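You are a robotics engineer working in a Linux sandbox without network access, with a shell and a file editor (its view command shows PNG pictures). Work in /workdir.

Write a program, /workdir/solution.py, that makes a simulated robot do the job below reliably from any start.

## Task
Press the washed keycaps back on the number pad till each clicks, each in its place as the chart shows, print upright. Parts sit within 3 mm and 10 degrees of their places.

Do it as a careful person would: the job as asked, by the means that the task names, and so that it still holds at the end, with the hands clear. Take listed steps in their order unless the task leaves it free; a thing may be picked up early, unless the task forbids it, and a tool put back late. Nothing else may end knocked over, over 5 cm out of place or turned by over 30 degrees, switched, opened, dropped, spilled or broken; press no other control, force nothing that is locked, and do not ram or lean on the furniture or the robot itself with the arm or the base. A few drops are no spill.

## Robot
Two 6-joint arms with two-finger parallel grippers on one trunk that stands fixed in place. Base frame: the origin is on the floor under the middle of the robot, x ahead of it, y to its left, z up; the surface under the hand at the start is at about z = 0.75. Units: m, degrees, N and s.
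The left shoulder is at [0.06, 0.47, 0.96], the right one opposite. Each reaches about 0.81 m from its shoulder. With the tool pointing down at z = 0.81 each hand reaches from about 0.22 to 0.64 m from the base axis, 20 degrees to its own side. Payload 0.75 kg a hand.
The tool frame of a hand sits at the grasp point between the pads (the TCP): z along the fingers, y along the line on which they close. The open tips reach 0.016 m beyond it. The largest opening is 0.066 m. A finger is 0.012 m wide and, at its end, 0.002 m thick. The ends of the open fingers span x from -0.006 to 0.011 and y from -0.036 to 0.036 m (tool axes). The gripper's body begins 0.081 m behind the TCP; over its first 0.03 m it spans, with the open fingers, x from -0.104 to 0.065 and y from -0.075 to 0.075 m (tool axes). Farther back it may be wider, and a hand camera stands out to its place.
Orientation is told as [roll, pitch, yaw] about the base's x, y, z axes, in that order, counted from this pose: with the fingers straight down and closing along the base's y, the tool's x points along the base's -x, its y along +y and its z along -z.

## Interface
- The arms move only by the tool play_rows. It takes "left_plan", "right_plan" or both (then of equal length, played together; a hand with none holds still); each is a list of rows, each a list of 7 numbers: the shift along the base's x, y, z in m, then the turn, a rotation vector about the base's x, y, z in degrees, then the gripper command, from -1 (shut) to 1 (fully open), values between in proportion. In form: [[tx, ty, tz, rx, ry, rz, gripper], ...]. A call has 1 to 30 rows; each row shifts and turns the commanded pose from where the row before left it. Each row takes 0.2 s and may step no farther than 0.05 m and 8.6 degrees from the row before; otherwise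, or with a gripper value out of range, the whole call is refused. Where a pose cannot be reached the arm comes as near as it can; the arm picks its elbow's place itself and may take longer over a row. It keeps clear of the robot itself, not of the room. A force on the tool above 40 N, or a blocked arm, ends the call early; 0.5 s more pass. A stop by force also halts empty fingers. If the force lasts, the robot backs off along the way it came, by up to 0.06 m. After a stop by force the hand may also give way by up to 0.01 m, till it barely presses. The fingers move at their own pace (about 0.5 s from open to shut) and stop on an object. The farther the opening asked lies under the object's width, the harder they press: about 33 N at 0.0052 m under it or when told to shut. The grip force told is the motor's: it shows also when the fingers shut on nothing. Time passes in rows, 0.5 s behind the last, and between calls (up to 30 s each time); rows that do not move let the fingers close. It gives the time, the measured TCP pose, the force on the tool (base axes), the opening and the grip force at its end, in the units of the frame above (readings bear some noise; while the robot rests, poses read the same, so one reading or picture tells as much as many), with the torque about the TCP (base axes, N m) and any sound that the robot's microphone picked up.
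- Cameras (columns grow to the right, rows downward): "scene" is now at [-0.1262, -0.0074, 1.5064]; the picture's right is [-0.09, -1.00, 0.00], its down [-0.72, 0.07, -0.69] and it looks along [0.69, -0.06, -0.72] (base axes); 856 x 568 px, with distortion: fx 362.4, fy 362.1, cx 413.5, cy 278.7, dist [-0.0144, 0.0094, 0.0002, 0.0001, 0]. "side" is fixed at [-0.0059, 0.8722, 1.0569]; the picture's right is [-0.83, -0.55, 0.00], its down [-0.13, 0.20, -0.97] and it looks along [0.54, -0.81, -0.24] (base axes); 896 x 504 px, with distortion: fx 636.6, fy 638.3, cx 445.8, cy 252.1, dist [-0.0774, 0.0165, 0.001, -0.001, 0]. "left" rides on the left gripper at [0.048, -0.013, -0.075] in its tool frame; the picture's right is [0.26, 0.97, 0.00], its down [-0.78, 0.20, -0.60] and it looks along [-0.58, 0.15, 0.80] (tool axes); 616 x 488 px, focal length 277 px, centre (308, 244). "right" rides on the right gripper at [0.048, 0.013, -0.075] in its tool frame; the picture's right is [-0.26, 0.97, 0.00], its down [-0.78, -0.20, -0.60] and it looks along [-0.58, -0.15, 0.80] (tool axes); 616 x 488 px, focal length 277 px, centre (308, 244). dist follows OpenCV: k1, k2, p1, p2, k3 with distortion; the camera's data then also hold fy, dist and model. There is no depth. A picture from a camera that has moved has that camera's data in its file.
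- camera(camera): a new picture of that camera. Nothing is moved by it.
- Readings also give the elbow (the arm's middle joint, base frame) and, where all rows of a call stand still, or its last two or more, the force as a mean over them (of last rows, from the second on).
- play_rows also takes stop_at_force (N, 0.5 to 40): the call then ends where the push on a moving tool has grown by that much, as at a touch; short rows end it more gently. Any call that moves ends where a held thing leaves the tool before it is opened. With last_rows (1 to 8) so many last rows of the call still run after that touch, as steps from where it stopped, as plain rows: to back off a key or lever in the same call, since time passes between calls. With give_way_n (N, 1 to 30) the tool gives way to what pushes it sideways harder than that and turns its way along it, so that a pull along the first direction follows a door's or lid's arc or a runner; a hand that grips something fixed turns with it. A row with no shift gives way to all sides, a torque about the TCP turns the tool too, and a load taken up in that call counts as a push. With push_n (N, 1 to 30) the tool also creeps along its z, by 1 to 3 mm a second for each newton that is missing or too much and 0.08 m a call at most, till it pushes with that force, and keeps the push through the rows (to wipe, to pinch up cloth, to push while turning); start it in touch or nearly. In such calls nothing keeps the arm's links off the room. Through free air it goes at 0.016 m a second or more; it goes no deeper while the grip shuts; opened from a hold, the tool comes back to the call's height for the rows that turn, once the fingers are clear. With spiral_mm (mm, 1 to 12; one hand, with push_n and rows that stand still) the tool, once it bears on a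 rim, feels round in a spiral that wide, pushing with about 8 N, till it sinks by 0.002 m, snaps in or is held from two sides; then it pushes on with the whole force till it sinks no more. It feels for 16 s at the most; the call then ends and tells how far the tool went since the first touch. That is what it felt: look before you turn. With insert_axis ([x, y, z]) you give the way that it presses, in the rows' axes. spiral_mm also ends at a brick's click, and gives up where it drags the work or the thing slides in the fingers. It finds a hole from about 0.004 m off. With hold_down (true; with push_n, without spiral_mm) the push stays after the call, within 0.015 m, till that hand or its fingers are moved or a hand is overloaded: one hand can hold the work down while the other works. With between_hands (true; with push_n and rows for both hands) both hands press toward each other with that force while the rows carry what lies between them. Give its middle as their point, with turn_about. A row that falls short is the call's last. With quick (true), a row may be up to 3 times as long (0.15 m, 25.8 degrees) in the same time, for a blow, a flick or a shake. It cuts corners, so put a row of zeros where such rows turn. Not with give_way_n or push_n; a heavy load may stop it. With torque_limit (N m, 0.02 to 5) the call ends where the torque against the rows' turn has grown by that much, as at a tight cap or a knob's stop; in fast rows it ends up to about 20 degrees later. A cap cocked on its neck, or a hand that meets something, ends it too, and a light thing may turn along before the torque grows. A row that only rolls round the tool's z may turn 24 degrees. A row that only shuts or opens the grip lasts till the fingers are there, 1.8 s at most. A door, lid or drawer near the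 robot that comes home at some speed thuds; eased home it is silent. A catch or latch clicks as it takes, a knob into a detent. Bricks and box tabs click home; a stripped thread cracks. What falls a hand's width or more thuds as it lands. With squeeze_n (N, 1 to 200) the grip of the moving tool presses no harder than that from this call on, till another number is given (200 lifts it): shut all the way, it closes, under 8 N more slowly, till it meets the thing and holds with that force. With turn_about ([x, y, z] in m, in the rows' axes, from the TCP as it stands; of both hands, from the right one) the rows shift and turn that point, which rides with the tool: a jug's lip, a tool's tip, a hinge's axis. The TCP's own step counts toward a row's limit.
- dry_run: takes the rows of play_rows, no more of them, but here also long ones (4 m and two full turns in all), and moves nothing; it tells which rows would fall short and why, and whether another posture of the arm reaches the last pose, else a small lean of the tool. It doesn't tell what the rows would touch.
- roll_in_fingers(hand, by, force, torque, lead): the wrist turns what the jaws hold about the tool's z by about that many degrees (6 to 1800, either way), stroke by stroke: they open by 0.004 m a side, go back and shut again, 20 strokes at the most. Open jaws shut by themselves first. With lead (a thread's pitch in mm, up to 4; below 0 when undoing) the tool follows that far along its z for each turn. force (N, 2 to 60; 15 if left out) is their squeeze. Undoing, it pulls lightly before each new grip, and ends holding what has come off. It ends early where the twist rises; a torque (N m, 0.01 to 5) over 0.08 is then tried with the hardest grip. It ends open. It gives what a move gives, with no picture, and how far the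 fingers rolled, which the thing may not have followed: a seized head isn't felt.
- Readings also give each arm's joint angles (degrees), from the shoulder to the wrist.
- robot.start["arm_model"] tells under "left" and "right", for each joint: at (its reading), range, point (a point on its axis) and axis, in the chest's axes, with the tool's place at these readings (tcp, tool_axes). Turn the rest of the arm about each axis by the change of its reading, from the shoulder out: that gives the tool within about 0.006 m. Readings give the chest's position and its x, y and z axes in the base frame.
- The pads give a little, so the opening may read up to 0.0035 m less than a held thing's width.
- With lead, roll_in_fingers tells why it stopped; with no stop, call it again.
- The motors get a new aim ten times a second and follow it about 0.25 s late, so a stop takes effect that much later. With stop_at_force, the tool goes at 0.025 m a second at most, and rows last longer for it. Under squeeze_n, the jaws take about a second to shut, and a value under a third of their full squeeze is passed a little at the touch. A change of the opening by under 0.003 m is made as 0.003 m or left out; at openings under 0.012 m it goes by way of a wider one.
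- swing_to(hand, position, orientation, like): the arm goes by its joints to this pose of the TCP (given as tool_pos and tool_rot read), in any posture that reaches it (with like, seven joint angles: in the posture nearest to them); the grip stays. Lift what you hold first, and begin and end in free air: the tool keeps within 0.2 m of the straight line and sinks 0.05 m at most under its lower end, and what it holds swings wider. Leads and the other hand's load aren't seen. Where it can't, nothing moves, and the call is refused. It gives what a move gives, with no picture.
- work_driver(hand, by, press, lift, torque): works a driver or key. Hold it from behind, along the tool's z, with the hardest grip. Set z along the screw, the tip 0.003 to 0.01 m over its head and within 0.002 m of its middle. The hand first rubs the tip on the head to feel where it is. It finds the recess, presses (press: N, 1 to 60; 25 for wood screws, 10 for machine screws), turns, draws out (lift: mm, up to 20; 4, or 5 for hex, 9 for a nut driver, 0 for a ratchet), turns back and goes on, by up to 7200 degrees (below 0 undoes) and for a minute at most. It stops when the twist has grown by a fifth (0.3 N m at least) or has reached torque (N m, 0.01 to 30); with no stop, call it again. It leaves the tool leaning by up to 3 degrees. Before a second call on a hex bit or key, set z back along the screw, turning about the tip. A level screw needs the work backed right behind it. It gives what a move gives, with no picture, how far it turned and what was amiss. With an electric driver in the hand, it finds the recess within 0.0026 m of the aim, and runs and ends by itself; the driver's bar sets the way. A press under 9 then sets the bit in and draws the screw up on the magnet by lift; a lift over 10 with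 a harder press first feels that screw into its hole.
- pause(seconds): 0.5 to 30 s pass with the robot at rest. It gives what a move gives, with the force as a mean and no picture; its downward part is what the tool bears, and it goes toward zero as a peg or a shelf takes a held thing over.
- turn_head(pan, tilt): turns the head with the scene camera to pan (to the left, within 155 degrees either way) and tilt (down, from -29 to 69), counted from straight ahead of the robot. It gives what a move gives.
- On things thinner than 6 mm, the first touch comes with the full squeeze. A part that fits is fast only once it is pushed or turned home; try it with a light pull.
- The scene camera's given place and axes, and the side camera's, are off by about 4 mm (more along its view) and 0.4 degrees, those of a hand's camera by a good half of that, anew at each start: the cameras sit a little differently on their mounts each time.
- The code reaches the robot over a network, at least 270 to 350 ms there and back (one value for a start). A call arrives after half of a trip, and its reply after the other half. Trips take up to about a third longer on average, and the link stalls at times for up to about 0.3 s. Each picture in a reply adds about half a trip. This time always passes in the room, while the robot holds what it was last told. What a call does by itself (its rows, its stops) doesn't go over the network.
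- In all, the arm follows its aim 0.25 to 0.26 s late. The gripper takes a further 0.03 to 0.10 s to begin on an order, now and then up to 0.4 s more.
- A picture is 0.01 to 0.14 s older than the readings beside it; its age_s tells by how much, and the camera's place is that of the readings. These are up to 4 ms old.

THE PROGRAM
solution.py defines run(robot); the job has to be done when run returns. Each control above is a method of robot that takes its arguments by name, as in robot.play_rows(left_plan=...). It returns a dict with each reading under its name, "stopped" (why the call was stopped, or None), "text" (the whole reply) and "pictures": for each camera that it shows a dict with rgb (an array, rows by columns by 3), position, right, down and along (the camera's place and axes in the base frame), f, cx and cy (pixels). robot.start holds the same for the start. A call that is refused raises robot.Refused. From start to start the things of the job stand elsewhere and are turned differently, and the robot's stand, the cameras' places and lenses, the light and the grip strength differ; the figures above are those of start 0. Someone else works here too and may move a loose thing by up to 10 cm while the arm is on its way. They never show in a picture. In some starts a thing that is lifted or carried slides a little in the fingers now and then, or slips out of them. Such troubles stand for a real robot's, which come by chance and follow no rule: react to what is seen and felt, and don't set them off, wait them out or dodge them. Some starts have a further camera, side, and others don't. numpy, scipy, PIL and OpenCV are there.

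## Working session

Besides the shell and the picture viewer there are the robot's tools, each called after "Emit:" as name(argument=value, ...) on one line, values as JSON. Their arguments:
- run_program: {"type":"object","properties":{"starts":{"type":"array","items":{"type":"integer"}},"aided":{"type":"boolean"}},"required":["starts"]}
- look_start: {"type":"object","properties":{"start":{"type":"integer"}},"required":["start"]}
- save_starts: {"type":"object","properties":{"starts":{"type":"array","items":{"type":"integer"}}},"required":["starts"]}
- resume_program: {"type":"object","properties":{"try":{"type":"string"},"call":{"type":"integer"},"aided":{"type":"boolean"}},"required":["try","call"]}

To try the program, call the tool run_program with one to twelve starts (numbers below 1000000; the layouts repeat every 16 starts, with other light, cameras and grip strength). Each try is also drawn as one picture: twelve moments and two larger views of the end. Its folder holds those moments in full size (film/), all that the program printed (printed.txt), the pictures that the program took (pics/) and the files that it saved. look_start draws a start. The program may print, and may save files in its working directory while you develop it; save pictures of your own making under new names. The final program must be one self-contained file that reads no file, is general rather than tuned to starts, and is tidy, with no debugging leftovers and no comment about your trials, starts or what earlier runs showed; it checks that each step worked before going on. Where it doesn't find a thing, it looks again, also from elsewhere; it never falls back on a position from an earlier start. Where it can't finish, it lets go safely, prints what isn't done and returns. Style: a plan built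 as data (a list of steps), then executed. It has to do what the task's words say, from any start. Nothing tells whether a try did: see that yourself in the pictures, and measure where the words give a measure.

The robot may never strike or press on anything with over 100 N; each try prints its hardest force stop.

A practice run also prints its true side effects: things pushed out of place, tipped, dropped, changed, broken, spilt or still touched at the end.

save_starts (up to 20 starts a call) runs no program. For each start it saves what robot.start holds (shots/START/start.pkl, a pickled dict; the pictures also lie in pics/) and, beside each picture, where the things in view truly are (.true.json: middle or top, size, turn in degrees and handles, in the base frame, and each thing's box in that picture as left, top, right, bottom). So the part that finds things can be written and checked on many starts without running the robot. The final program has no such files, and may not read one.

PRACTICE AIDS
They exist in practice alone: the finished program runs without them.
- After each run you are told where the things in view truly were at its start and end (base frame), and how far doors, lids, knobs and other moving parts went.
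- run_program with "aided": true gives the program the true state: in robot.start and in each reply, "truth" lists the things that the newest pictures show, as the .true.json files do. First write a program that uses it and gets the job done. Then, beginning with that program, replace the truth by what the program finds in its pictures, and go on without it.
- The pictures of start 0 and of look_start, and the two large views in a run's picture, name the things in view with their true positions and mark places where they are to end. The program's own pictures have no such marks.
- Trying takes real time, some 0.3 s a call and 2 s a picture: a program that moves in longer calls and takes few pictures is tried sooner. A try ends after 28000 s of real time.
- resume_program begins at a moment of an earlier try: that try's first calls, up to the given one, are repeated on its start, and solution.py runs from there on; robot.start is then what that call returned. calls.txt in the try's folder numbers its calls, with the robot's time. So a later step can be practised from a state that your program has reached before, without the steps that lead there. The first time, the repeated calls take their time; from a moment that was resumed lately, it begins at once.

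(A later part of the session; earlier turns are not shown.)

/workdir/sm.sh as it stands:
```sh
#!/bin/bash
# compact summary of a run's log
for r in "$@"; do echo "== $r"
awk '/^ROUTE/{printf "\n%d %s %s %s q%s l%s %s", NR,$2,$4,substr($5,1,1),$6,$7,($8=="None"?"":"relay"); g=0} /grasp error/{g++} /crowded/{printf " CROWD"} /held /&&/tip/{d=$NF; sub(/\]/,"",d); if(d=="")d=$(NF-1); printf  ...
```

Emit:
run_program(starts=[2,8,1,3,5,10])

```text
start 2: the program ran to its end; ended at 1382 s after 720 calls; force stops 0; side effects: none; picture: runs/038_start2/film.png
truly, at the start (base frame, m): number pad middle [0.444, 0.182, 0.758], turned -161.0 degrees; lock keycap middle [0.465, 0.353, 0.76], turned -102.0 degrees; slash keycap middle [0.414, -0.122, 0.76], turned -90.0 degrees; star keycap middle [0.523, 0.482, 0.76], turned -101.0 degrees; minus keycap middle [0.473, -0.119, 0.76], turned -18.0 degrees; seven keycap middle [0.413, -0.185, 0.76], turned -98.0 degrees; eight keycap middle [0.531, -0.244, 0.76], turned -78.0 degrees; nine keycap middle [0.404, 0.414, 0.76], turned 168.0 degrees; plus keycap middle [0.522, 0.411, 0.76], turned -104.0 degrees; four keycap middle [0.47, -0.182, 0.76], turned -88.0 degrees; five keycap middle [0.468, 0.484, 0.76], turned -96.0 degrees; six keycap middle [0.473, -0.245, 0.76], turned 3.0 degrees; one keycap middle [0.527, -0.181, 0.76], turned -66.0 degrees; two keycap middle [0.408, 0.481, 0.76], turned -68.0 degrees; three keycap middle [0.467, 0.417, 0.76], turned -177.0 degrees; enter keycap middle [0.523, 0.351, 0.76], turned -75.0 degrees
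truly, at the end (base frame, m): number pad middle [0.447, 0.182, 0.758], turned -162.0 degrees; lock keycap middle [0.485, 0.159, 0.778], turned -162.0 degrees; slash keycap middle [0.467, 0.153, 0.778], turned -161.0 degrees; star keycap middle [0.449, 0.147, 0.778], turned -162.0 degrees; minus keycap middle [0.431, 0.141, 0.778], turned -162.0 degrees; seven keycap middle [0.479, 0.177, 0.778], turned -161.0 degrees; eight keycap middle [0.461, 0.171, 0.778], turned -161.0 degrees; nine keycap middle [0.443, 0.165, 0.778], turned -162.0 degrees; plus keycap middle [0.422, 0.168, 0.778], turned -162.0 degrees; four keycap middle [0.473, 0.195, 0.778], turned -162.0 degrees; five keycap middle [0.455, 0.189, 0.778], turned -162.0 degrees; six keycap middle [0.437, 0.183, 0.778], turned -160.0 degrees; one keycap middle [0.467, 0.213, 0.778], turned -162.0 degrees; two keycap middle [0.449, 0.207, 0.778], turned -162.0 degrees; three keycap middle [0.431, 0.201, 0.778], turned -162.0 degrees; enter keycap middle [0.41, 0.204, 0.778], turned -162.0 degrees
Trouble: the dot cap is not where it was.
All caps are on the pad.

start 8: the program ran to its end; ended at 1346 s after 717 calls; force stops 0; side effects: none; picture: runs/038_start8/film.png
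truly, at the start (base frame, m): number pad middle [0.432, 0.003, 0.758], turned 150.0 degrees; lock keycap middle [0.454, 0.202, 0.76], turned -103.0 degrees; slash keycap middle [0.395, -0.277, 0.76], turned -100.0 degrees; star keycap middle [0.516, 0.329, 0.76], turned -103.0 degrees; minus keycap middle [0.454, -0.285, 0.76], turned -29.0 degrees; seven keycap middle [0.382, -0.339, 0.76], turned -109.0 degrees; eight keycap middle [0.488, -0.419, 0.76], turned -89.0 degrees; nine keycap middle [0.394, 0.265, 0.76], turned 167.0 degrees; plus keycap middle [0.513, 0.258, 0.76], turned -106.0 degrees; four keycap middle [0.439, -0.346, 0.76], turned -98.0 degrees; five keycap middle [0.46, 0.333, 0.76], turned -97.0 degrees; six keycap middle [0.431, -0.409, 0.76], turned -8.0 degrees; one keycap middle [0.495, -0.356, 0.76], turned -77.0 degrees; two keycap middle [0.4, 0.331, 0.76], turned -70.0 degrees; three keycap middle [0.458, 0.266, 0.76], turned -178.0 degrees; enter keycap middle [0.512, 0.198, 0.76], turned -76.0 degrees
truly, at the end (base frame, m): number pad middle [0.431, 0.006, 0.758], turned 147.0 degrees; lock keycap middle [0.436, -0.038, 0.778], turned 150.0 degrees; slash keycap middle [0.42, -0.028, 0.778], turned 148.0 degrees; star keycap middle [0.404, -0.018, 0.778], turned 148.0 degrees; minus keycap middle [0.388, -0.007, 0.778], turned 147.0 degrees; seven keycap middle [0.446, -0.022, 0.778], turned 148.0 degrees; eight keycap middle [0.43, -0.012, 0.778], turned 147.0 degrees; nine keycap middle [0.414, -0.001, 0.778], turned 145.0 degrees; plus keycap middle [0.403, 0.017, 0.778], turned 146.0 degrees; four keycap middle [0.457, -0.006, 0.778], turned 148.0 degrees; five keycap middle [0.441, 0.004, 0.778], turned 148.0 degrees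; six keycap middle [0.425, 0.015, 0.778], turned 148.0 degrees; one keycap middle [0.467, 0.01, 0.778], turned 149.0 degrees; two keycap middle [0.451, 0.02, 0.778], turned 148.0 degrees; three keycap middle [0.435, 0.031, 0.778], turned 146.0 degrees; enter keycap middle [0.424, 0.049, 0.778], turned 147.0 degrees
Trouble: the slash cap does not sit in the fingers as it should.
Trouble: the plus cap does not lie on its stem.
Trouble: the plus cap does not lie on its stem.
All caps are on the pad.

start 1: the program ran to its end; ended at 1361 s after 694 calls; force stops 0; side effects: none; picture: runs/038_start1/film.png
truly, at the start (base frame, m): number pad middle [0.455, -0.009, 0.758], turned -21.0 degrees; lock keycap middle [0.456, 0.274, 0.76], turned -100.0 degrees; slash keycap middle [0.412, -0.233, 0.76], turned -100.0 degrees; star keycap middle [0.509, 0.404, 0.76], turned -99.0 degrees; minus keycap middle [0.47, -0.242, 0.76], turned -29.0 degrees; seven keycap middle [0.399, -0.294, 0.76], turned -109.0 degrees; eight keycap middle [0.504, -0.375, 0.76], turned -89.0 degrees; nine keycap middle [0.392, 0.333, 0.76], turned 170.0 degrees; plus keycap middle [0.51, 0.333, 0.76], turned -102.0 degrees; four keycap middle [0.455, -0.303, 0.76], turned -99.0 degrees; five keycap middle [0.453, 0.405, 0.76], turned -94.0 degrees; six keycap middle [0.447, -0.365, 0.76], turned -8.0 degrees; one keycap middle [0.511, -0.312, 0.76], turned -77.0 degrees; two keycap middle [0.394, 0.4, 0.76], turned -66.0 degrees; three keycap middle [0.455, 0.338, 0.76], turned -175.0 degrees; enter keycap middle [0.513, 0.274, 0.76], turned -73.0 degrees
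truly, at the end (base frame, m): number pad middle [0.451, -0.01, 0.758], turned -21.0 degrees; lock keycap middle [0.437, 0.032, 0.778], turned -20.0 degrees; slash keycap middle [0.454, 0.025, 0.778], turned -19.0 degrees; star keycap middle [0.472, 0.019, 0.778], turned -19.0 degrees; minus keycap middle [0.49, 0.012, 0.778], turned -19.0 degrees; seven keycap middle [0.43, 0.014, 0.778], turned -20.0 degrees; eight keycap middle [0.448, 0.007, 0.778], turned -23.0 degrees; nine keycap middle [0.465, 0.001, 0.778], turned -20.0 degrees; plus keycap middle [0.48, -0.015, 0.778], turned -20.0 degrees; four keycap middle [0.423, -0.004, 0.778], turned -20.0 degrees; five keycap middle [0.441, -0.01, 0.778], turned -18.0 degrees; six keycap middle [0.459, -0.017, 0.778], turned -21.0 degrees; one keycap middle [0.416, -0.022, 0.778], turned -20.0 degrees; two keycap middle [0.434, -0.028, 0.778], turned -20.0 degrees; three keycap middle [0.452, -0.035, 0.778], turned -20.0 degrees; enter keycap middle [0.467, -0.051, 0.778], turned -22.0 degrees
All caps are on the pad.

start 3: the program ran to its end; ended at 1919 s after 956 calls; force stops 0; side effects: none; picture: runs/038_start3/film.png
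truly, at the start (base frame, m): number pad middle [0.567, 0.15, 0.758], turned -53.0 degrees; lock keycap middle [0.558, 0.358, 0.76], turned -101.0 degrees; slash keycap middle [0.516, -0.132, 0.76], turned -96.0 degrees; star keycap middle [0.613, 0.487, 0.76], turned -100.0 degrees; minus keycap middle [0.575, -0.136, 0.76], turned -25.0 degrees; seven keycap middle [0.508, -0.194, 0.76], turned -105.0 degrees; eight keycap middle [0.618, -0.266, 0.76], turned -85.0 degrees; nine keycap middle [0.495, 0.418, 0.76], turned 169.0 degrees; plus keycap middle [0.613, 0.416, 0.76], turned -103.0 degrees; four keycap middle [0.564, -0.198, 0.76], turned -94.0 degrees; five keycap middle [0.557, 0.489, 0.76], turned -95.0 degrees; six keycap middle [0.561, -0.261, 0.76], turned -4.0 degrees; one keycap middle [0.621, -0.203, 0.76], turned -73.0 degrees; two keycap middle [0.498, 0.484, 0.76], turned -67.0 degrees; three keycap middle [0.558, 0.422, 0.76], turned -176.0 degrees; enter keycap middle [0.615, 0.357, 0.76], turned -74.0 degrees
truly, at the end (base frame, m): number pad middle [0.567, 0.15, 0.758], turned -46.0 degrees; lock keycap middle [0.572, 0.194, 0.778], turned -47.0 degrees; slash keycap middle [0.585, 0.18, 0.778], turned -47.0 degrees; star keycap middle [0.598, 0.166, 0.778], turned -47.0 degrees; minus keycap middle [0.611, 0.153, 0.778], turned -49.0 degrees; seven keycap middle [0.558, 0.181, 0.778], turned -44.0 degrees; eight keycap middle [0.571, 0.167, 0.778], turned -46.0 degrees; nine keycap middle [0.585, 0.153, 0.778], turned -45.0 degrees; plus keycap middle [0.591, 0.133, 0.778], turned -46.0 degrees; four keycap middle [0.544, 0.168, 0.778], turned -46.0 degrees; five keycap middle [0.558, 0.154, 0.778], turned -47.0 degrees; six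 keycap middle [0.571, 0.14, 0.778], turned -46.0 degrees; one keycap middle [0.531, 0.154, 0.778], turned -44.0 degrees; two keycap middle [0.544, 0.141, 0.778], turned -46.0 degrees; three keycap middle [0.557, 0.127, 0.778], turned -45.0 degrees; enter keycap middle [0.563, 0.107, 0.778], turned -47.0 degrees
Trouble: the fingers do not get to the minus cap.
Trouble: the minus cap is not where it was.
Trouble: the minus cap does not sit in the fingers as it should.
Trouble: the pad is not where it was.
Trouble: the one cap does not sit in the fingers as it should.
All caps are on the pad.

start 5: the program ran to its end; ended at 1303 s after 639 calls; force stops 0; side effects: none; picture: runs/038_start5/film.png
truly, at the start (base frame, m): number pad middle [0.439, 0.025, 0.758], turned 78.0 degrees; lock keycap middle [0.465, 0.203, 0.76], turned -102.0 degrees; slash keycap middle [0.405, -0.267, 0.76], turned -90.0 degrees; star keycap middle [0.523, 0.332, 0.76], turned -101.0 degrees; minus keycap middle [0.464, -0.265, 0.76], turned -18.0 degrees; seven keycap middle [0.404, -0.33, 0.76], turned -98.0 degrees; eight keycap middle [0.523, -0.389, 0.76], turned -78.0 degrees; nine keycap middle [0.404, 0.264, 0.76], turned 168.0 degrees; plus keycap middle [0.522, 0.261, 0.76], turned -104.0 degrees; four keycap middle [0.461, -0.327, 0.76], turned -88.0 degrees; five keycap middle [0.468, 0.334, 0.76], turned -96.0 degrees; six keycap middle [0.465, -0.391, 0.76], turned 3.0 degrees; one keycap middle [0.518, -0.326, 0.76], turned -66.0 degrees; two keycap middle [0.408, 0.331, 0.76], turned -68.0 degrees; three keycap middle [0.467, 0.267, 0.76], turned -177.0 degrees; enter keycap middle [0.523, 0.201, 0.76], turned -75.0 degrees
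truly, at the end (base frame, m): number pad middle [0.437, 0.025, 0.758], turned 78.0 degrees; lock keycap middle [0.398, 0.004, 0.778], turned 79.0 degrees; slash keycap middle [0.402, 0.023, 0.778], turned 77.0 degrees; star keycap middle [0.406, 0.041, 0.778], turned 77.0 degrees; minus keycap middle [0.41, 0.06, 0.778], turned 77.0 degrees; seven keycap middle [0.417, 0.0, 0.778], turned 75.0 degrees; eight keycap middle [0.421, 0.019, 0.778], turned 78.0 degrees; nine keycap middle [0.425, 0.037, 0.778], turned 79.0 degrees; plus keycap middle [0.438, 0.054, 0.778], turned 78.0 degrees; four keycap middle [0.435, -0.004, 0.778], turned 78.0 degrees; five keycap middle [0.439, 0.015, 0.778], turned 76.0 degrees; six keycap middle [0.443, 0.033, 0.778], turned 79.0 degrees; one keycap middle [0.454, -0.008, 0.778], turned 79.0 degrees; two keycap middle [0.458, 0.011, 0.778], turned 78.0 degrees; three keycap middle [0.462, 0.029, 0.778], turned 79.0 degrees; enter keycap middle [0.475, 0.046, 0.778], turned 76.0 degrees
Trouble: the pad is not where it was.
All caps are on the pad.

start 10: the program ran to its end; ended at 2476 s after 1359 calls; force stops 0; side effects: none; picture: runs/038_start10/film.png
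truly, at the start (base frame, m): number pad middle [0.506, 0.138, 0.758], turned 140.0 degrees; lock keycap middle [0.515, 0.403, 0.76], turned -102.0 degrees; slash keycap middle [0.462, -0.084, 0.76], turned -98.0 degrees; star keycap middle [0.573, 0.532, 0.76], turned -101.0 degrees; minus keycap middle [0.52, -0.089, 0.76], turned -26.0 degrees; seven keycap middle [0.452, -0.145, 0.76], turned -106.0 degrees; eight keycap middle [0.561, -0.221, 0.76], turned -86.0 degrees; nine keycap middle [0.454, 0.464, 0.76], turned 168.0 degrees; plus keycap middle [0.572, 0.461, 0.76], turned -104.0 degrees; four keycap middle [0.508, -0.151, 0.76], turned -96.0 degrees; five keycap middle [0.518, 0.534, 0.76], turned -96.0 degrees; six keycap middle [0.503, -0.214, 0.76], turned -5.0 degrees; one keycap middle [0.565, -0.158, 0.76], turned -74.0 degrees; two keycap middle [0.458, 0.531, 0.76], turned -68.0 degrees; three keycap middle [0.517, 0.467, 0.76], turned -177.0 degrees; enter keycap middle [0.573, 0.401, 0.76], turned -75.0 degrees
truly, at the end (base frame, m): number pad middle [0.504, 0.138, 0.758], turned 142.0 degrees; lock keycap middle [0.506, 0.094, 0.778], turned 143.0 degrees; slash keycap middle [0.491, 0.106, 0.778], turned 143.0 degrees; star keycap middle [0.476, 0.117, 0.778], turned 142.0 degrees; minus keycap middle [0.461, 0.129, 0.778], turned 143.0 degrees; seven keycap middle [0.517, 0.109, 0.778], turned 141.0 degrees; eight keycap middle [0.502, 0.121, 0.778], turned 142.0 degrees; nine keycap middle [0.487, 0.132, 0.778], turned 142.0 degrees; plus keycap middle [0.478, 0.152, 0.778], turned 141.0 degrees; four keycap middle [0.529, 0.124, 0.778], turned 142.0 degrees; five keycap middle [0.514, 0.136, 0.778], turned 142.0 degrees; six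 keycap middle [0.499, 0.147, 0.778], turned 139.0 degrees; one keycap middle [0.541, 0.139, 0.778], turned 143.0 degrees; two keycap middle [0.526, 0.151, 0.778], turned 142.0 degrees; three keycap middle [0.511, 0.162, 0.778], turned 143.0 degrees; enter keycap middle [0.502, 0.182, 0.778], turned 142.0 degrees
Trouble: the three cap did not find its stem.
Trouble: the zero cap does not sit in the fingers as it should.
Trouble: the zero cap does not sit in the fingers as it should.
Trouble: the plus cap does not sit in the fingers as it should.
Trouble: the pad is not where it was.
Trouble: the plus cap is held so that the fingers have no room.
Trouble: the plus cap did not find its stem.
Trouble: the plus cap is held so that the fingers have no room.
Trouble: the plus cap did not find its stem.
Trouble: the six cap does not sit in the fingers as it should.
All caps are on the pad.
```

```bash
cd /workdir && cp -r s s_038 && ./sm.sh 038_start2 038_start8 038_start1 038_start3 038_start5 038_start10; grep -h INSPECT runs/038_start*/dbg.txt
```

```text
== 038_start2

51 four 7.2 r q180 l0 relay g1 d-8.6 m0.92
61 four 0.7 l q180 l0 g2 d-10.2 m0.96 o o c c c c RETRY o o c c c p20*
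106 lock 0.5 l q90 l0 g3 d-9.0 m0.91 o o c p20*
136 star 3.7 l q0 l5 g2 d-9.1 m0.90 o o c p20*
163 dot 9.3 r q270 l15 relay !167:the dot cap is not where it was
169 STRAY search dot [ 524.63 -129.1 ]
180 dot 7.5 r q180 l0 relay g5 d-10.6 m0.94
194 dot 1.1 l q0 l0 g1 d-9.3 m0.93 o o c p20*
221 five 0.8 l q180 l0 g3 d-8.7 m0.95 o o o c p20*
261 slash 7.2 r q180 l0 relay g1 d-9.4 m0.94
271 slash 0.8 l q180 l0 g1 d-8.7 m0.94 o o c c p20*
297 minus 7.7 r q90 l-5 relay g5 d-9.4 m0.93
312 minus 0.8 l q0 l0 g1 d-8.2 m0.93 o o c p20*
338 three 1.2 l q270 l5 g2 d-8.1 m0.94 o o c c p20*
366 nine 0.8 l q90 l0 g1 d-8.2 m0.93 o o c p20*
391 seven 7.0 r q90 l5 relay g3 d-9.3 m0.93
403 seven 0.7 l q90 l5 g2 d-7.4 m0.95 o o o o c p20*
441 enter 3.3 l q0 l0 g2 d-9.4 m0.90 o o o c p20*
475 zero 6.9 r q180 l5 relay g3 d-9.2 m0.94
487 zero 0.6 l q180 l5 g2 d-8.2 m0.96 o o c p20*
514 one 11.2 r q180 l5 relay g3 d-8.8 m0.94
526 one 1.4 l q270 l5 g4 d-8.2 m0.96 o o c c c c RETRY o o c p20*
572 plus 9.5 l q90 l-5/-8 g1 d-8.5 m0.92 o o c STEM 0.81 0.67 [-8.81 -0.79 0.16 -0.02 1.79 0.64] f f f p20*
604 eight 33.9 r q270 l10 relay g3 d-9.3 m0.94
617 eight 26.0 l q180 l-5 g2 d-9.8 m0.97 CROWD o o o o STEM 0.97 0.75 [ 0.7 1.06 -0.32 -0.52 -0.2 0.66] f f f f f f p20*
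677 two 26.0 l q180 l0 g1 d-8.5 m0.93 CROWD o o STEM 0.92 0.97 [ 1.27 1.66 0.05 -0.21 -0.19 0.64] f f f p20*
711 six 32.4 r q90 l5 relay g1 d-8.8 m0.92
722 six 26.0 l q90 l5 g2 d-9.1 m0.96 CROWD o o o STEM 0.97 0.94 [-1.61 -1.29 2.39 -0.23 -0.13 1.47] f f p20 p27*
== 038_start8

51 four 5.3 r q270 l-20 g1 d-7.7 m0.92 o o c p20*
81 lock 8.6 l q180 l-30 g1 d-7.2 m0.74 o o c p20*
111 star 4.5 l q0 l20 g2 d-9.8 m0.92 o o c p20*
141 dot 10.5 r q270 l10 relay g1 d-8.7 m0.86
152 dot 2.2 l q0 l10 g6 d-9.4 m0.94 o o c p20*
186 five 4.3 l q0 l20 g3 d-8.6 m0.95 o o c p20*
216 slash 7.1 r q180 l-5 g10 d-11.2 m0.89 g10 d-6.7 m0.86 o RETRY g10 d-7.1 m0.84 RETRY g10 d-15.7 m0.24 !260:the slash cap does not sit in the fingers as it should
265 slash 9.1 r q180 l-5 g4 d-9.2 m0.88 o o o c p20*
302 minus 6.1 r q0 l0 g2 d-9.0 m0.88 o o c p20*
328 three 5.4 l q270 l20 g1 d-8.4 m0.93 o o c p20*
357 nine 9.3 l q270 l25 g2 d-7.9 m0.93 o o c p20*
385 seven 4.3 r q270 l-15 g1 d-7.7 m0.91 o o o c p20*
418 enter 5.0 l q0 l5 g2 d-8.7 m0.88 o o c p20*
446 zero 10.9 r q180 l5 relay g1 d-9.1 m0.94
457 zero 4.4 l q180 l-15 g1 d-7.8 m0.93 o o c c c c p20*
487 one 14.2 r q180 l5 relay g1 d-7.8 m0.94
497 one 6.0 r q270 l-25 g4 d-6.9 m0.91 o o c p20*
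526 plus 11.3 l q90 l-15/-11 g2 d-8.6 m0.85 o o o c c STEM 0.82 0.75 [-4.37 -0.9 1.28 -0.39 2.35 0.06] f f p20 p27 STEM 0.86 0.75 [-3.55 0.36 -0.43 0.03 1.04 0.78] f f f p20 p27 STEM 0.76 0.70 [-7.96 -1.92 -1.71 -0.62 4.25 -2.07] !583:the plus cap does not lie on its stem
585 STRAY search plus [410.14 30.66] STEM 0.94 0.87 [-0.79 2.72 -1.52 1.49 -0.85 3.69] STEM 0.90 0.46 [-3.99 4.63 1.24 -1.24 -1.63 9.84] !596:the plus cap does not lie on its stem
598 STRAY search plus [410.14 30.66] STEM 0.94 0.83 [ 0.05 3.11 -1.88 1.4 -0.87 3.42] STEM 0.95 0.79 [ 4.91 3.38 -0.48 0.04 0.55 4.33] f f f f f f f f p20*
620 eight 36.0 r q180 l0 relay g1 d-9.0 m0.93
631 eight 28.5 r q270 l-15 g4 d-8.4 m0.93 CROWD o o o o STEM 0.95 0.76 [ 0.07 -0.94 0.37 -0.33 -0.28 0.91] f f p20*
683 two 28.8 l q0 l15 g10 d-10.0 m0.92 CROWD o o STEM 0.94 0.90 [0.11 4.2 0.25 0.17 0.15 1.45] f f f f f f p20*
728 six 29.6 r q270 l-20 g1 d-7.6 m0.91 CROWD o o o STEM 0.94 0.86 [-0.52 -0.82 0.52 -0.23 -0.58 0.27] f f p20*
== 038_start1

51 four 4.8 r q270 l15 g1 d-6.0 m0.92 o o c c c c p20*
81 lock 2.1 l q180 l10 g3 d-8.4 m0.94 o o c p20*
111 star 7.4 l q180 l20 g4 d-7.8 m0.91 o o c p20 p27*
141 dot 2.8 r q270 l10 g3 d-8.9 m0.86 o o c c c c p20*
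175 five 5.2 l q180 l25 g2 d-8.3 m0.96 o o c p20*
203 slash 10.2 r q180 l0 relay g1 d-10.8 m0.86
214 slash 3.7 l q180 l20 g2 d-8.3 m0.95 o o c c p20*
242 minus 14.4 r q90 l0 relay g1 d-8.2 m0.86
253 minus 7.8 l q0 l-30 g5 d-6.9 m0.95 o o c p20*
283 three 9.2 l q180 l0 relay g4 d-9.9 m0.93
297 three 2.8 r q270 l15 g2 d-7.4 m0.89 o o c c p20*
325 nine 12.5 l q180 l0 relay g1 d-9.5 m0.94
336 nine 6.0 r q270 l25 g1 d-5.4 m0.90 o o c c c c p20*
365 seven 6.3 r q90 l-20 g4 d-7.6 m0.88 RETRY g4 d-7.1 m0.88 o o c p20*
405 enter 14.8 l q270 l5 relay g2 d-8.2 m0.92
417 enter 7.8 r q0 l-20 g2 d-8.3 m0.71 o o c c c p20*
450 zero 2.5 r q180 l10 g10 d-9.4 m0.94 o o o c p20*
495 one 7.7 r q90 l-15 g2 d-7.7 m0.91 o o c p20*
525 plus 17.0 l q0 l5 relay g3 d-9.3 m0.93
538 plus 9.9 r q270 l20/11 g1 d-8.0 m0.92 o o o o c STEM 0.92 0.93 [ 2.09 -0.21 -0.24 0.25 -0.14 2.3 ] f f p20*
593 eight 35.3 r q270 l15 g2 d-7.9 m0.94 CROWD o o STEM 0.96 0.89 [ 1.13 -0.07 -3.09 -0.03 0.08 1.44] f f f p20*
629 two 32.3 l q180 l25 g1 d-7.5 m0.93 CROWD o o o o STEM 0.95 1.00 [ 2.47 0.14 0.43 -0.09 -0.11 1.38] f f f f f p20*
679 six 29.2 r q270 l20 g8 d-9.2 m0.94 CROWD o o o STEM 0.95 0.98 [ 1.08 -1.86 0.21 -0.23 -0.14 0.74] f f p20*
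== 038_start3

52 four 10.4 r q90 l-10 relay g4 d-8.2 m0.96
66 four 2.1 l q180 l10 g3 d-7.9 m0.96 o o o c p20*
99 lock 2.6 l q180 l15 g1 d-8.3 m0.96 o o c p20*
128 star 13.8 l q0 l-20 g4 d-8.4 m0.94 o o o c c p20*
165 dot 25.4 r q270 l35 relay g2 d-6.4 m0.95
178 dot 6.4 l q0 l-10 g10 d-6.5 m0.95 o o c p20*
213 five 2.9 l q180 l15 g1 d-8.1 m0.96 o o c p20*
241 slash 11.6 r q180 l-10 relay g1 d-8.3 m0.91
252 slash 3.9 l q180 l20 g4 d-9.3 m0.96 o o c p20*
285 minus 18.7 r q270 l20 relay !300:the fingers do not get to the minus cap
303 minus 18.5 r q90 l-20 relay g3 d-6.8 m0.91
317 minus 8.2 l q0 l-30 !321:the minus cap is not where it was
323 STRAY search minus [324.9 33.94]
329 minus 14.8 l q270 l0 relay g9 d-10.6 m0.95
348 minus 10.2 l q0 l-30 g4 d-7.1 m0.96 RETRY g4 d-6.6 m0.93 o RETRY g4 d-5.4 m0.08 !391:the minus cap does not sit in the fingers as it should
395 minus 12.1 l q0 l-30 g8 d-7.3 m0.96 o RETRY g8 d-7.1 m0.96 o o c p20* !451:the pad is not where it was
466 three 15.3 l q270 l25 g5 d-8.9 m0.95 o o c p20*
499 nine 25.4 l q270 l25 g6 d-8.1 m0.96 o o o c c p20*
540 seven 12.8 r q180 l0 relay g6 d-9.1 m0.94
556 seven 6.3 l q270 l20 g1 d-7.8 m0.95 o o c p20*
586 enter 6.0 l q0 l-25 g4 d-7.1 m0.81 o o c p20*
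618 zero 8.9 r q180 l0 relay g3 d-8.3 m0.96
631 zero 2.5 l q0 l-10 g1 d-7.8 m0.97 o o c c c c p20*
661 one 14.4 r q90 l-20 relay g3 d-6.0 m0.95
675 one 10.0 l q0 l10 relay g5 d-7.6 m0.90
690 one 3.0 l q270 l10 g10 d-9.3 m0.96 o RETRY g10 d-11.7 m0.96 o RETRY g10 d-8.5 m0.26 !743:the one cap does not sit in the fingers as it should
748 one 5.4 l q270 l15 g3 d-8.9 m0.96 o o c p20 p27 g3 d-14.3 m0.96 NOCLICK [1.53 1.48 6.2 ] RETRY o o o c c c c p20 p27 g3 d-13.1 m0.96 NOCLICK [ 0.17 -0.28 1.96] STEM 0.97 0.98 [ 1.19 -0.09 1.47 0.06 0.12 1.28] f f f p20*
822 plus 36.5 l q0 l-25 g4 d-6.8 m0.92 CROWD o o STEM 0.90 0.78 [ 1.63 3.1 2.81 -0.51 -0.48 1.87] f f f f p20*
858 eight 38.1 r q270 l15 relay g1 d-7.3 m0.96
869 eight 28.4 l q180 l15 g3 d-7.7 m0.96 CROWD o o o STEM 0.98 0.94 [ 1.6 -2.92 0.45 0.04 0.18 1.82] f f f p20*
911 two 28.3 l q0 l-15 g5 d-8.4 m0.93 CROWD o o STEM 0.92 0.50 [-2.17 1.67 -1.24 -0.84 -0.15 2.31] f f f f p20*
953 six 35.9 r q90 l0 relay g2 d-7.4 m0.96
965 six 29.3 l q0 l-20 g5 d-6.9 m0.95 CROWD o o o STEM 0.76 0.48 [-2.43 -1.8 3.65 0.01 0.28 1.33] f f f p20*
== 038_start5

53 four 3.0 r q180 l15 g2 d-7.8 m0.92 o o o o c p20*
97 lock 2.0 l q90 l10 g1 d-9.2 m0.93 o o c p20*
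123 star 1.5 l q0 l10 g5 d-8.8 m0.92 o o c p20*
154 dot 11.9 r q180 l30 g1 d-7.5 m0.88 o o c c c c p20*
182 five 5.2 l q0 l20 g1 d-9.2 m0.96 o o c p20*
208 slash 3.8 r q180 l20 g1 d-8.4 m0.88 o o c p20*
233 minus 7.3 r q90 l0 relay g1 d-8.3 m0.83
244 minus 0.8 l q0 l5 g2 d-8.3 m0.94 o o c p20*
271 three 4.6 l q90 l20 g1 d-8.1 m0.95 o o c p20*
298 nine 1.6 l q90 l10 g3 d-9.3 m0.96 o o c c c c p20 p27*
329 seven 7.7 r q90 l25 g1 d-6.5 m0.92 o o c p20*
353 STRAY search enter None
359 enter 12.4 l q0 l0 relay g2 d-8.0 m0.90
371 enter 5.7 l q0 l25 g2 d-8.1 m0.91 o o o c p20*
409 zero 5.1 r q180 l25 g5 d-7.9 m0.93 o o c c c c p20 p27*
446 one 13.2 r q180 l0 relay g1 d-8.9 m0.92
457 one 6.5 l q90 l25 g1 d-6.3 m0.97 g1 d-5.4 m0.95 o o c c p20*
487 plus 11.8 l q90 l5/-8 g4 d-8.9 m0.92 o o c STEM 0.94 0.82 [ 2.13 0.52 -0.59 -0.18 -0.26 0.73] f f f p20*
527 eight 29.2 r q180 l20 g1 d-8.8 m0.95 CROWD o o o o STEM 0.95 0.97 [ 0.51 -1.08 -1.42 -0.21 0.06 1.1 ] f f f f f f p20*
584 two 30.6 l q90 l20 g2 d-8.2 m0.94 CROWD o o STEM 0.96 1.00 [ 0.86 -0.75 0.57 -0.02 0.17 0.53] f f f f f f f p20 p27 STEM 0.95 0.88 [ 0.88 -2.68 -0.06 -0.05 0.2 0.86] f f f f p20* !636:the pad is not where it was
647 six 34.3 r q90 l0 relay g2 d-9.3 m0.93
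659 six 27.8 l q90 l15 g3 d-7.6 m0.96 g3 d-7.0 m0.96 CROWD o o STEM 0.97 0.85 [-2.79 -2.9 1.25 -0.24 -0.13 1.91] f f f p20*
== 038_start10

51 four 9.4 r q0 l5 relay g1 d-8.1 m0.97
62 four 2.4 l q180 l-15 g3 d-7.6 m0.95 o o c p20*
91 lock 2.6 l q180 l-15 g1 d-8.6 m0.92 o o c p20*
120 star 2.4 l q180 l-5 g6 d-10.1 m0.91 g6 d-9.4 m0.89 o o c c c p20*
154 dot 16.0 r q0 l30 relay g3 d-6.6 m0.96
168 dot 2.0 l q270 l-5 g2 d-8.7 m0.94 o o c p20*
198 five 1.8 l q180 l-10 g1 d-8.7 m0.90 o o c p20*
225 slash 8.7 r q270 l5 relay g1 d-10.3 m0.95
236 slash 1.7 l q180 l-10 g1 d-9.5 m0.92 RETRY g1 d-10.2 m0.87 o o o o o c p20*
288 minus 23.9 r q270 l15 relay g1 d-8.2 m0.96
300 minus 15.0 l q180 l0 g3 d-8.7 m0.95 o o c c p20*
330 three 2.1 l q270 l0 g10 d-10.7 m0.95 RETRY g10 d-10.7 m0.94 RETRY g10 d-11.2 m0.95 o RETRY g10 d-10.6 m0.91 o RETRY !388:the three cap did not find its stem
393 three 3.3 l q90 l5 g2 d-9.4 m0.94 o o o c c c p20*
432 nine 1.5 l q90 l5 g5 d-9.7 m0.94 o o c c c c RETRY g5 d-10.6 m0.95 o o c c c c RETRY o o c c c c p20*
503 seven 22.9 r q180 l0 relay g3 d-9.4 m0.94
516 seven 16.4 l q90 l5 g1 d-8.3 m0.96 g1 d-6.0 m0.95 o RETRY g1 d-6.6 m0.93 o o o c c c p20*
571 enter 16.1 l q180 l0 g10 d-9.9 m0.90 o o c p20*
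606 zero 9.0 r q180 l0 relay g3 d-9.0 m0.96
618 zero 2.5 l q180 l-15 g3 d-8.1 m0.96 g3 d-6.7 m0.95 RETRY g3 d-6.0 m0.79 o RETRY g3 d-6.1 m0.95 RETRY g3 d-7.9 m0.16 !662:the zero cap does not sit in the fingers as it should
666 zero 4.2 l q180 l-10 g8 d-9.2 m0.95 RETRY g8 d-8.9 m0.22 !690:the zero cap does not sit in the fingers as it should
695 zero 6.4 l q180 l-10 g7 d-9.6 m0.95 o RETRY g7 d-9.7 m0.95 RETRY g7 d-9.4 m0.93 o RETRY g7 d-8.8 m0.90 o o o c p20 p27*
771 one 24.0 r q270 l15 relay g3 d-7.1 m0.96
784 one 15.4 l q270 l-10 g2 d-7.9 m0.96 o o c p20*
814 plus 7.0 l q90 l-5/-8 g7 d-9.5 m0.93 o RETRY g7 d-12.6 m0.21 !847:the plus cap does not sit in the fingers as it should
852 plus 7.0 l q90 l0/-8 g10 d-11.1 m0.92 o RETRY g10 d-14.3 m0.87 o RETRY g10 d-14.4 m0.89 o RETRY g10 d-14.8 m0.86 !925:the pad is not where it was
938 plus 5.1 l q270 l5/8 g3 d-9.7 m0.95 RETRY g3 d-10.0 m0.96 o RETRY g3 d-9.9 m0.95 o RETRY g3 d-10.9 m0.95 !992:the plus cap is held so that the fingers have no room
997 STRAY search plus [395.23 254.49]
1001 plus 6.8 l q270 l0/8 g10 d-10.5 m0.95 o RETRY g10 d-11.0 m0.95 RETRY g10 d-11.1 m0.94 RETRY g10 d-11.1 m0.94 RETRY !1055:the plus cap did not find its stem
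1060 plus 8.8 l q270 l0/8 g10 d-11.1 m0.95 o RETRY g10 d-11.9 m0.95 o RETRY g10 d-12.6 m0.96 o RETRY g10 d-13.6 m0.95 !1128:the plus cap is held so that the fingers have no room
1132 STRAY search plus [396.75 251.78]
1136 plus 10.8 l q270 l0/8 g7 d-10.1 m0.95 RETRY g7 d-10.2 m0.95 RETRY g7 d-10.7 m0.95 o RETRY g7 d-11.4 m0.96 o RETRY !1194:the plus cap did not find its stem
1199 eight 34.2 r q270 l5 relay g6 d-10.1 m0.96
1215 eight 26.7 l q180 l-10 g4 d-7.7 m0.96 CROWD o o STEM 0.97 0.82 [ 0.84 -0.38 -0.25 -0.24 0.17 1.35] f f f p20*
1252 two 27.0 l q180 l-10 g3 d-9.1 m0.92 CROWD o o o STEM 0.93 0.84 [ 1.33 0.79 -0.56 -0.35 0.04 0.64] f f f p20*
1292 six 32.8 r q0 l0 relay g4 d-7.8 m0.96
1306 six 26.3 l q270 l0 g3 d-8.0 m0.96 CROWD RETRY g3 d-5.6 m0.97 CROWD o RETRY g3 d-5.3 m0.96 CROWD o RETRY g3 d2.0 m0.90 !1362:the six cap does not sit in the fingers as it should
1369 six 27.1 l q180 l-5 g7 d-9.8 m0.95 g7 d-7.6 m0.92 CROWD o o o o o o STEM 0.96 1.00 [-0.12 -2.14 0.08 -0.14 0.17 1.62] f f f f f f p20 p27 STEM 0.97 0.97 [ 0.16 -1.95 -1.76 -0.25 0.01 1.33] f f f p20 p27*
1471 plus 33.9 l q270 l0 g7 d-10.1 m0.94 g7 d-8.9 m0.95 CROWD o o STEM 0.95 0.88 [3.6 3.76 0.12 0.12 1.44 4.76] f f f f p20*
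INSPECT {'minus': 0.83, 'enter': 0.8} 17
INSPECT {'lock': 0.84, 'minus': 0.81, 'enter': 0.65} 17
INSPECT {'enter': 0.78} 17
INSPECT {} 17
INSPECT {} 16
INSPECT {} 17
INSPECT {'enter': 0.84} 17
INSPECT {} 16
INSPECT {'enter': 0.83} 16
INSPECT {'enter': 0.76} 17
INSPECT {} 17
INSPECT {'enter': 0.8} 17
INSPECT {} 17
INSPECT {} 17
INSPECT {} 17
INSPECT {'lock': 0.79} 17
INSPECT {'lock': 0.78, 'enter': 0.83} 17
INSPECT {'lock': 0.83} 17
```

View /workdir/runs/038_start10/film.png

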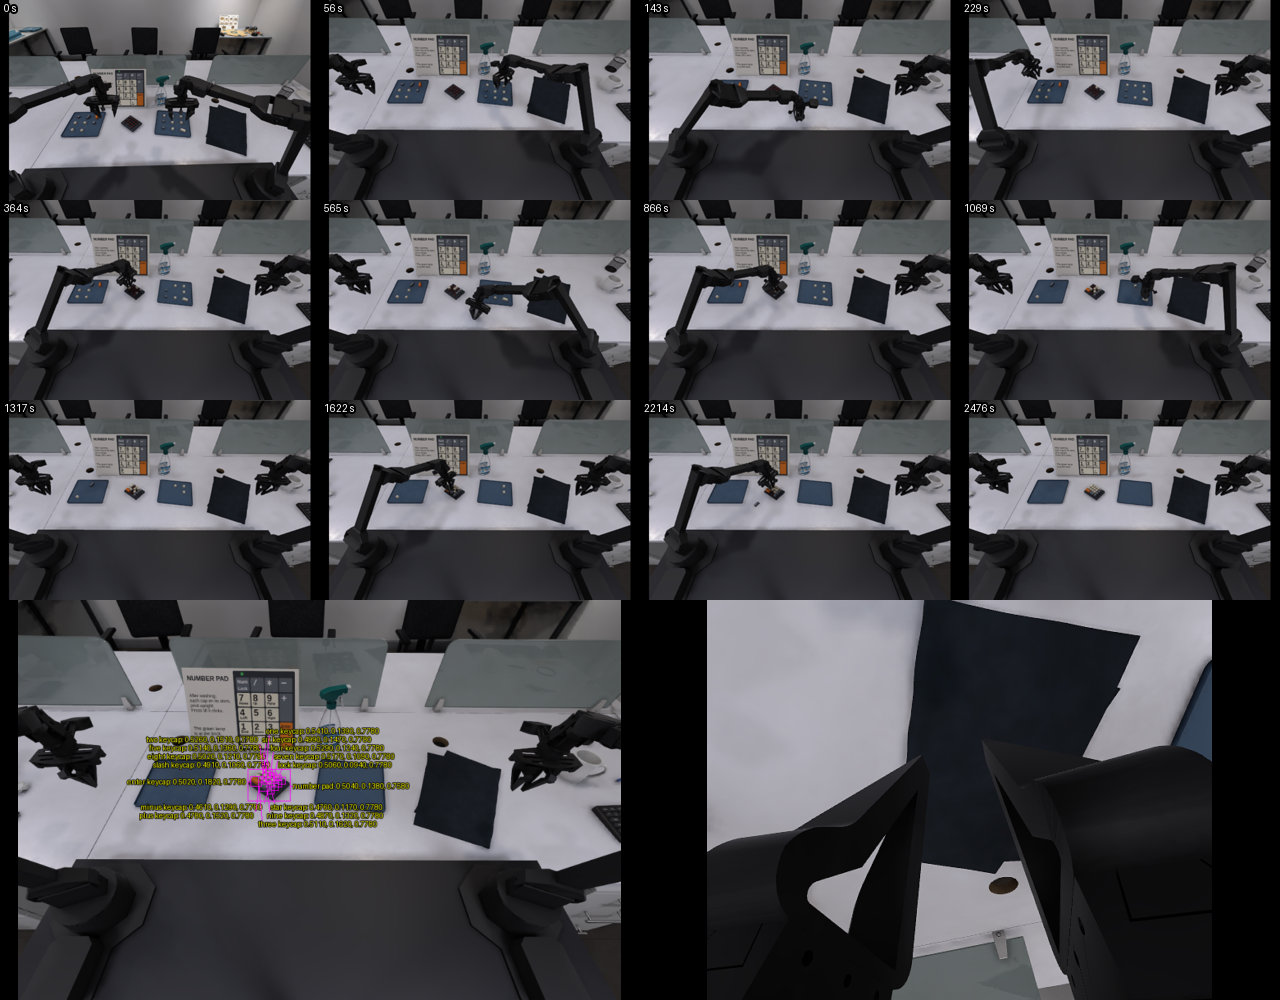

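```bash
cd /workdir && sed -n '330,392p;1001,1058p' runs/038_start10/dbg.txt | cut -c1-170
```

```text
ROUTE three cost 2.1 left 270 0 None t=1056
    look 78 left t=1063
      found three match 0.97 share 1.00 sharp 2.0 [   1.43    4.27 -178.72  517.24  469.61  766.71]
    look 79 left t=1067
      found three match 0.94 share 1.00 sharp 2.7 [   1.56    3.85 -179.13  516.89  466.23  767.05]
      grasp error [-2.79 -0.43 -3.14] [0.52 2.85 3.07]
      grasp error [-1.87 -0.66 -2.52] [0.74 1.92 2.46]
      grasp error [-1.37 -0.66 -2.42] [0.75 1.43 2.37]
      grasp error [-1.06 -0.45 -2.68] [0.55 1.12 2.64]
      grasp error [-1.54 -0.44 -2.71] [0.54 1.59 2.66]
      grasp error [-1.69 -0.37 -2.36] [0.45 1.74 2.32]
      grasp error [-1.58 -0.09 -2.21] [0.16 1.62 2.18]
      grasp error [-1.13 -0.16 -1.9 ] [0.23 1.16 1.87]
      grasp error [-0.96 -0.09 -1.73] [0.15 0.99 1.71]
      grasp error [-0.75 -0.09 -1.5 ] [0.15 0.78 1.48]
    look 80 left t=1089
      held three match 0.95 share 1.00 [0.08 0.19 0.12 1.19 0.96 0.52] opening 17.5 tip [  0.03  -0.91 -10.71]
    look 81 left t=1096
      track 0.95 [-0.05  0.   -0.02]
      pad 11 of 11 score 0.97 miss 0.11 edge 1.00/73 [ 0.23 -0.52  0.26  2.47 -0.07 -3.88]
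    look 82 left t=1101
      track 0.94 [0.01 0.12 0.56]
RETRY three
    look 83 left t=1109
      track 0.94 [-0.01  0.11  0.55]
      held three match 0.94 share 0.96 [-2.78  0.34 -0.12  0.15  0.4  -0.07] opening 17.5 tip [ -0.06  -0.79 -10.69]
      pad 11 of 11 score 0.97 miss 0.11 edge 1.00/75 [ 0.09 -0.09 -0.09 -0.05  0.46 -0.14]
    look 84 left t=1115
      track 0.93 [0.3  0.09 0.87]
RETRY three
    look 85 left t=1122
      track 0.93 [0.29 0.08 0.88]
      held three match 0.95 share 1.00 [-4.35  0.55 -0.    0.08  0.86  0.4 ] opening 17.6 tip [ -0.02  -0.81 -11.19]
      pad 11 of 11 score 0.97 miss 0.10 edge 1.00/72 [-0.09 -0.13  0.09  0.3  -0.33 -0.37]
    look 86 left t=1128
      track 0.95 [ 0.01  0.03 -0.01]
      pad 8 of 8 score 0.98 miss 0.10 edge 1.00/81 [ 0.16 -0.32 -0.22  0.75  2.67 -1.17]
    over [ 1.06 -6.2   6.  ] [-0.28 -0.08  0.51]
      steer [ 0.7   1.77 -0.59]
      steer [-0.9  -0.12 -0.42]
      steer [-0.71  0.29 -0.29]
      steer [ 0.27  0.15 -0.86]
    look 87 left t=1141
      track 0.09 [ 2.71 -0.17  0.29]
RETRY three
    look 88 left t=1149
      track 0.11 [ 0.74 -0.13  0.34]
      held three match 0.91 share 0.57 [-6.24 -1.65  2.    0.11  4.66 -1.09] opening 17.6 tip [ -0.6   -4.33 -10.62]
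      pad 10 of 10 score 0.97 miss 0.18 edge 1.00/74 [ 0.03 -0.09  0.18  0.11 -2.7   0.01]
    look 89 left t=1154
      track 0.91 [ 0.    0.01 -0.01]
      pad 8 of 9 score 0.97 miss 0.09 edge 1.00/83 [ 0.11 -0.22 -0.22  1.31  2.99 -1.16]
    over [-0.33 -5.64  3.95] [-0.26 -0.06  0.48]
      steer [0.75 1.87 1.58]
      steer [-0.08  0.48  0.5 ]
    look 90 left t=1163
      track 0.88 [ 0.45 -0.27  0.27]
RETRY three
TROUBLE the three cap did not find its stem
    look 91 left t=1173
      down 3 [ 2.24 -0.35  3.71] [-2.1, 1.4, 5.5]
      down 9 [ 2.86 -0.57  9.32] [-9.1, 4.3, 10.8]
CHECK 362
ROUTE plus cost 6.8 left 270 0/8 None t=2748
    look 220 left t=2754
      found plus match 0.95 share 1.00 sharp 1.9 [  2.24  -2.01  49.93 397.2  254.83 760.36]
    look 221 left t=2758
      found plus match 0.95 share 0.96 sharp 2.8 [  1.69  -1.58  49.18 395.13 251.32 761.34]
      grasp error [-0.31  2.52 -2.39] [1.85 1.61 2.47]
      grasp error [-0.51  0.85 -2.3 ] [0.9  0.23 2.33]
      grasp error [-0.81  0.57 -1.95] [ 0.95 -0.17  1.95]
      grasp error [-1.33 -0.33 -1.93] [ 0.76 -1.19  1.9 ]
      grasp error [-0.8   1.07 -1.74] [1.28 0.22 1.76]
      grasp error [-0.22  0.76 -1.73] [0.63 0.37 1.75]
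      grasp error [-1.09  0.19 -1.73] [ 0.92 -0.63  1.72]
      grasp error [-0.81  0.53 -1.66] [ 0.94 -0.19  1.67]
      grasp error [-0.09  0.5  -1.45] [0.38 0.26 1.47]
      grasp error [-0.8   1.21 -1.27] [1.38 0.35 1.31]
    look 222 left t=2784
      held plus match 0.95 share 1.00 [-0.08  0.3   0.26  0.43 -0.53  0.61] opening 17.5 tip [  0.    -6.93 -10.5 ]
    look 223 left t=2794
      track 0.95 [-0.06  0.03 -0.04]
      pad 11 of 11 score 0.96 miss 0.20 edge 1.00/53 [-0.15  0.97 -0.02 -3.46 -0.21  4.84]
    look 224 left t=2801
      track 0.95 [-0.06  0.12  0.19]
      pad 8 of 8 score 0.95 miss 0.20 edge 1.00/41 [ 0.27 -0.06 -0.23 -0.17  2.7   0.17]
    over [ 0.27 -3.76  5.44] [0.01 0.02 0.67]
      steer [-0.97 -0.37 -4.08]
      steer [-0.84 -0.36 -1.72]
      steer [-0.78 -0.36 -1.82]
      steer [-1.08  0.6  -2.53]
      steer [ 0.33 -0.65  0.44]
      steer [-0.07 -0.61  0.75]
    look 225 left t=2825
      track 0.96 [-0.12  0.43 -0.15]
RETRY plus
    look 226 left t=2833
      track 0.95 [-0.15  0.43 -0.15]
      held plus match 0.95 share 0.99 [ 0.32  2.25 -0.13  0.32  0.06  0.55] opening 17.5 tip [  0.13  -7.04 -11.02]
      pad 12 of 12 score 0.95 miss 0.22 edge 1.00/55 [-0.34  0.07  0.12  0.32 -2.48  0.09]
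    look 227 left t=2839
      track 0.95 [0.02 0.08 0.45]
RETRY plus
    look 228 left t=2847
      track 0.95 [0.04 0.09 0.46]
      held plus match 0.94 share 0.97 [-1.92  0.68 -0.18  0.09  0.29 -0.2 ] opening 17.5 tip [  0.19  -6.97 -11.05]
      pad 11 of 11 score 0.95 miss 0.19 edge 1.00/52 [ 0.    0.14  0.14 -0.24 -0.33 -0.1 ]
    look 229 left t=2854
      track 0.95 [0.08 0.15 0.37]
RETRY plus
    look 230 left t=2862
      track 0.95 [0.12 0.15 0.37]
      held plus match 0.94 share 0.99 [-1.65  0.75 -0.05  0.16  0.26 -0.17] opening 17.5 tip [  0.19  -6.91 -11.09]
      pad 11 of 11 score 0.96 miss 0.20 edge 1.00/53 [ 0.07 -0.07  0.07  0.41 -0.13 -0.22]
    look 231 left t=2869
      track 0.95 [-0.19  0.03  0.88]
RETRY plus
TROUBLE the plus cap did not find its stem
    look 232 left t=2879
      down 3 [-1.06  2.26  0.25] [-1.7, 1.7, 9.3]
      down 9 [0.2  1.01 6.1 ] [-8.7, 6.5, 17.9]
```

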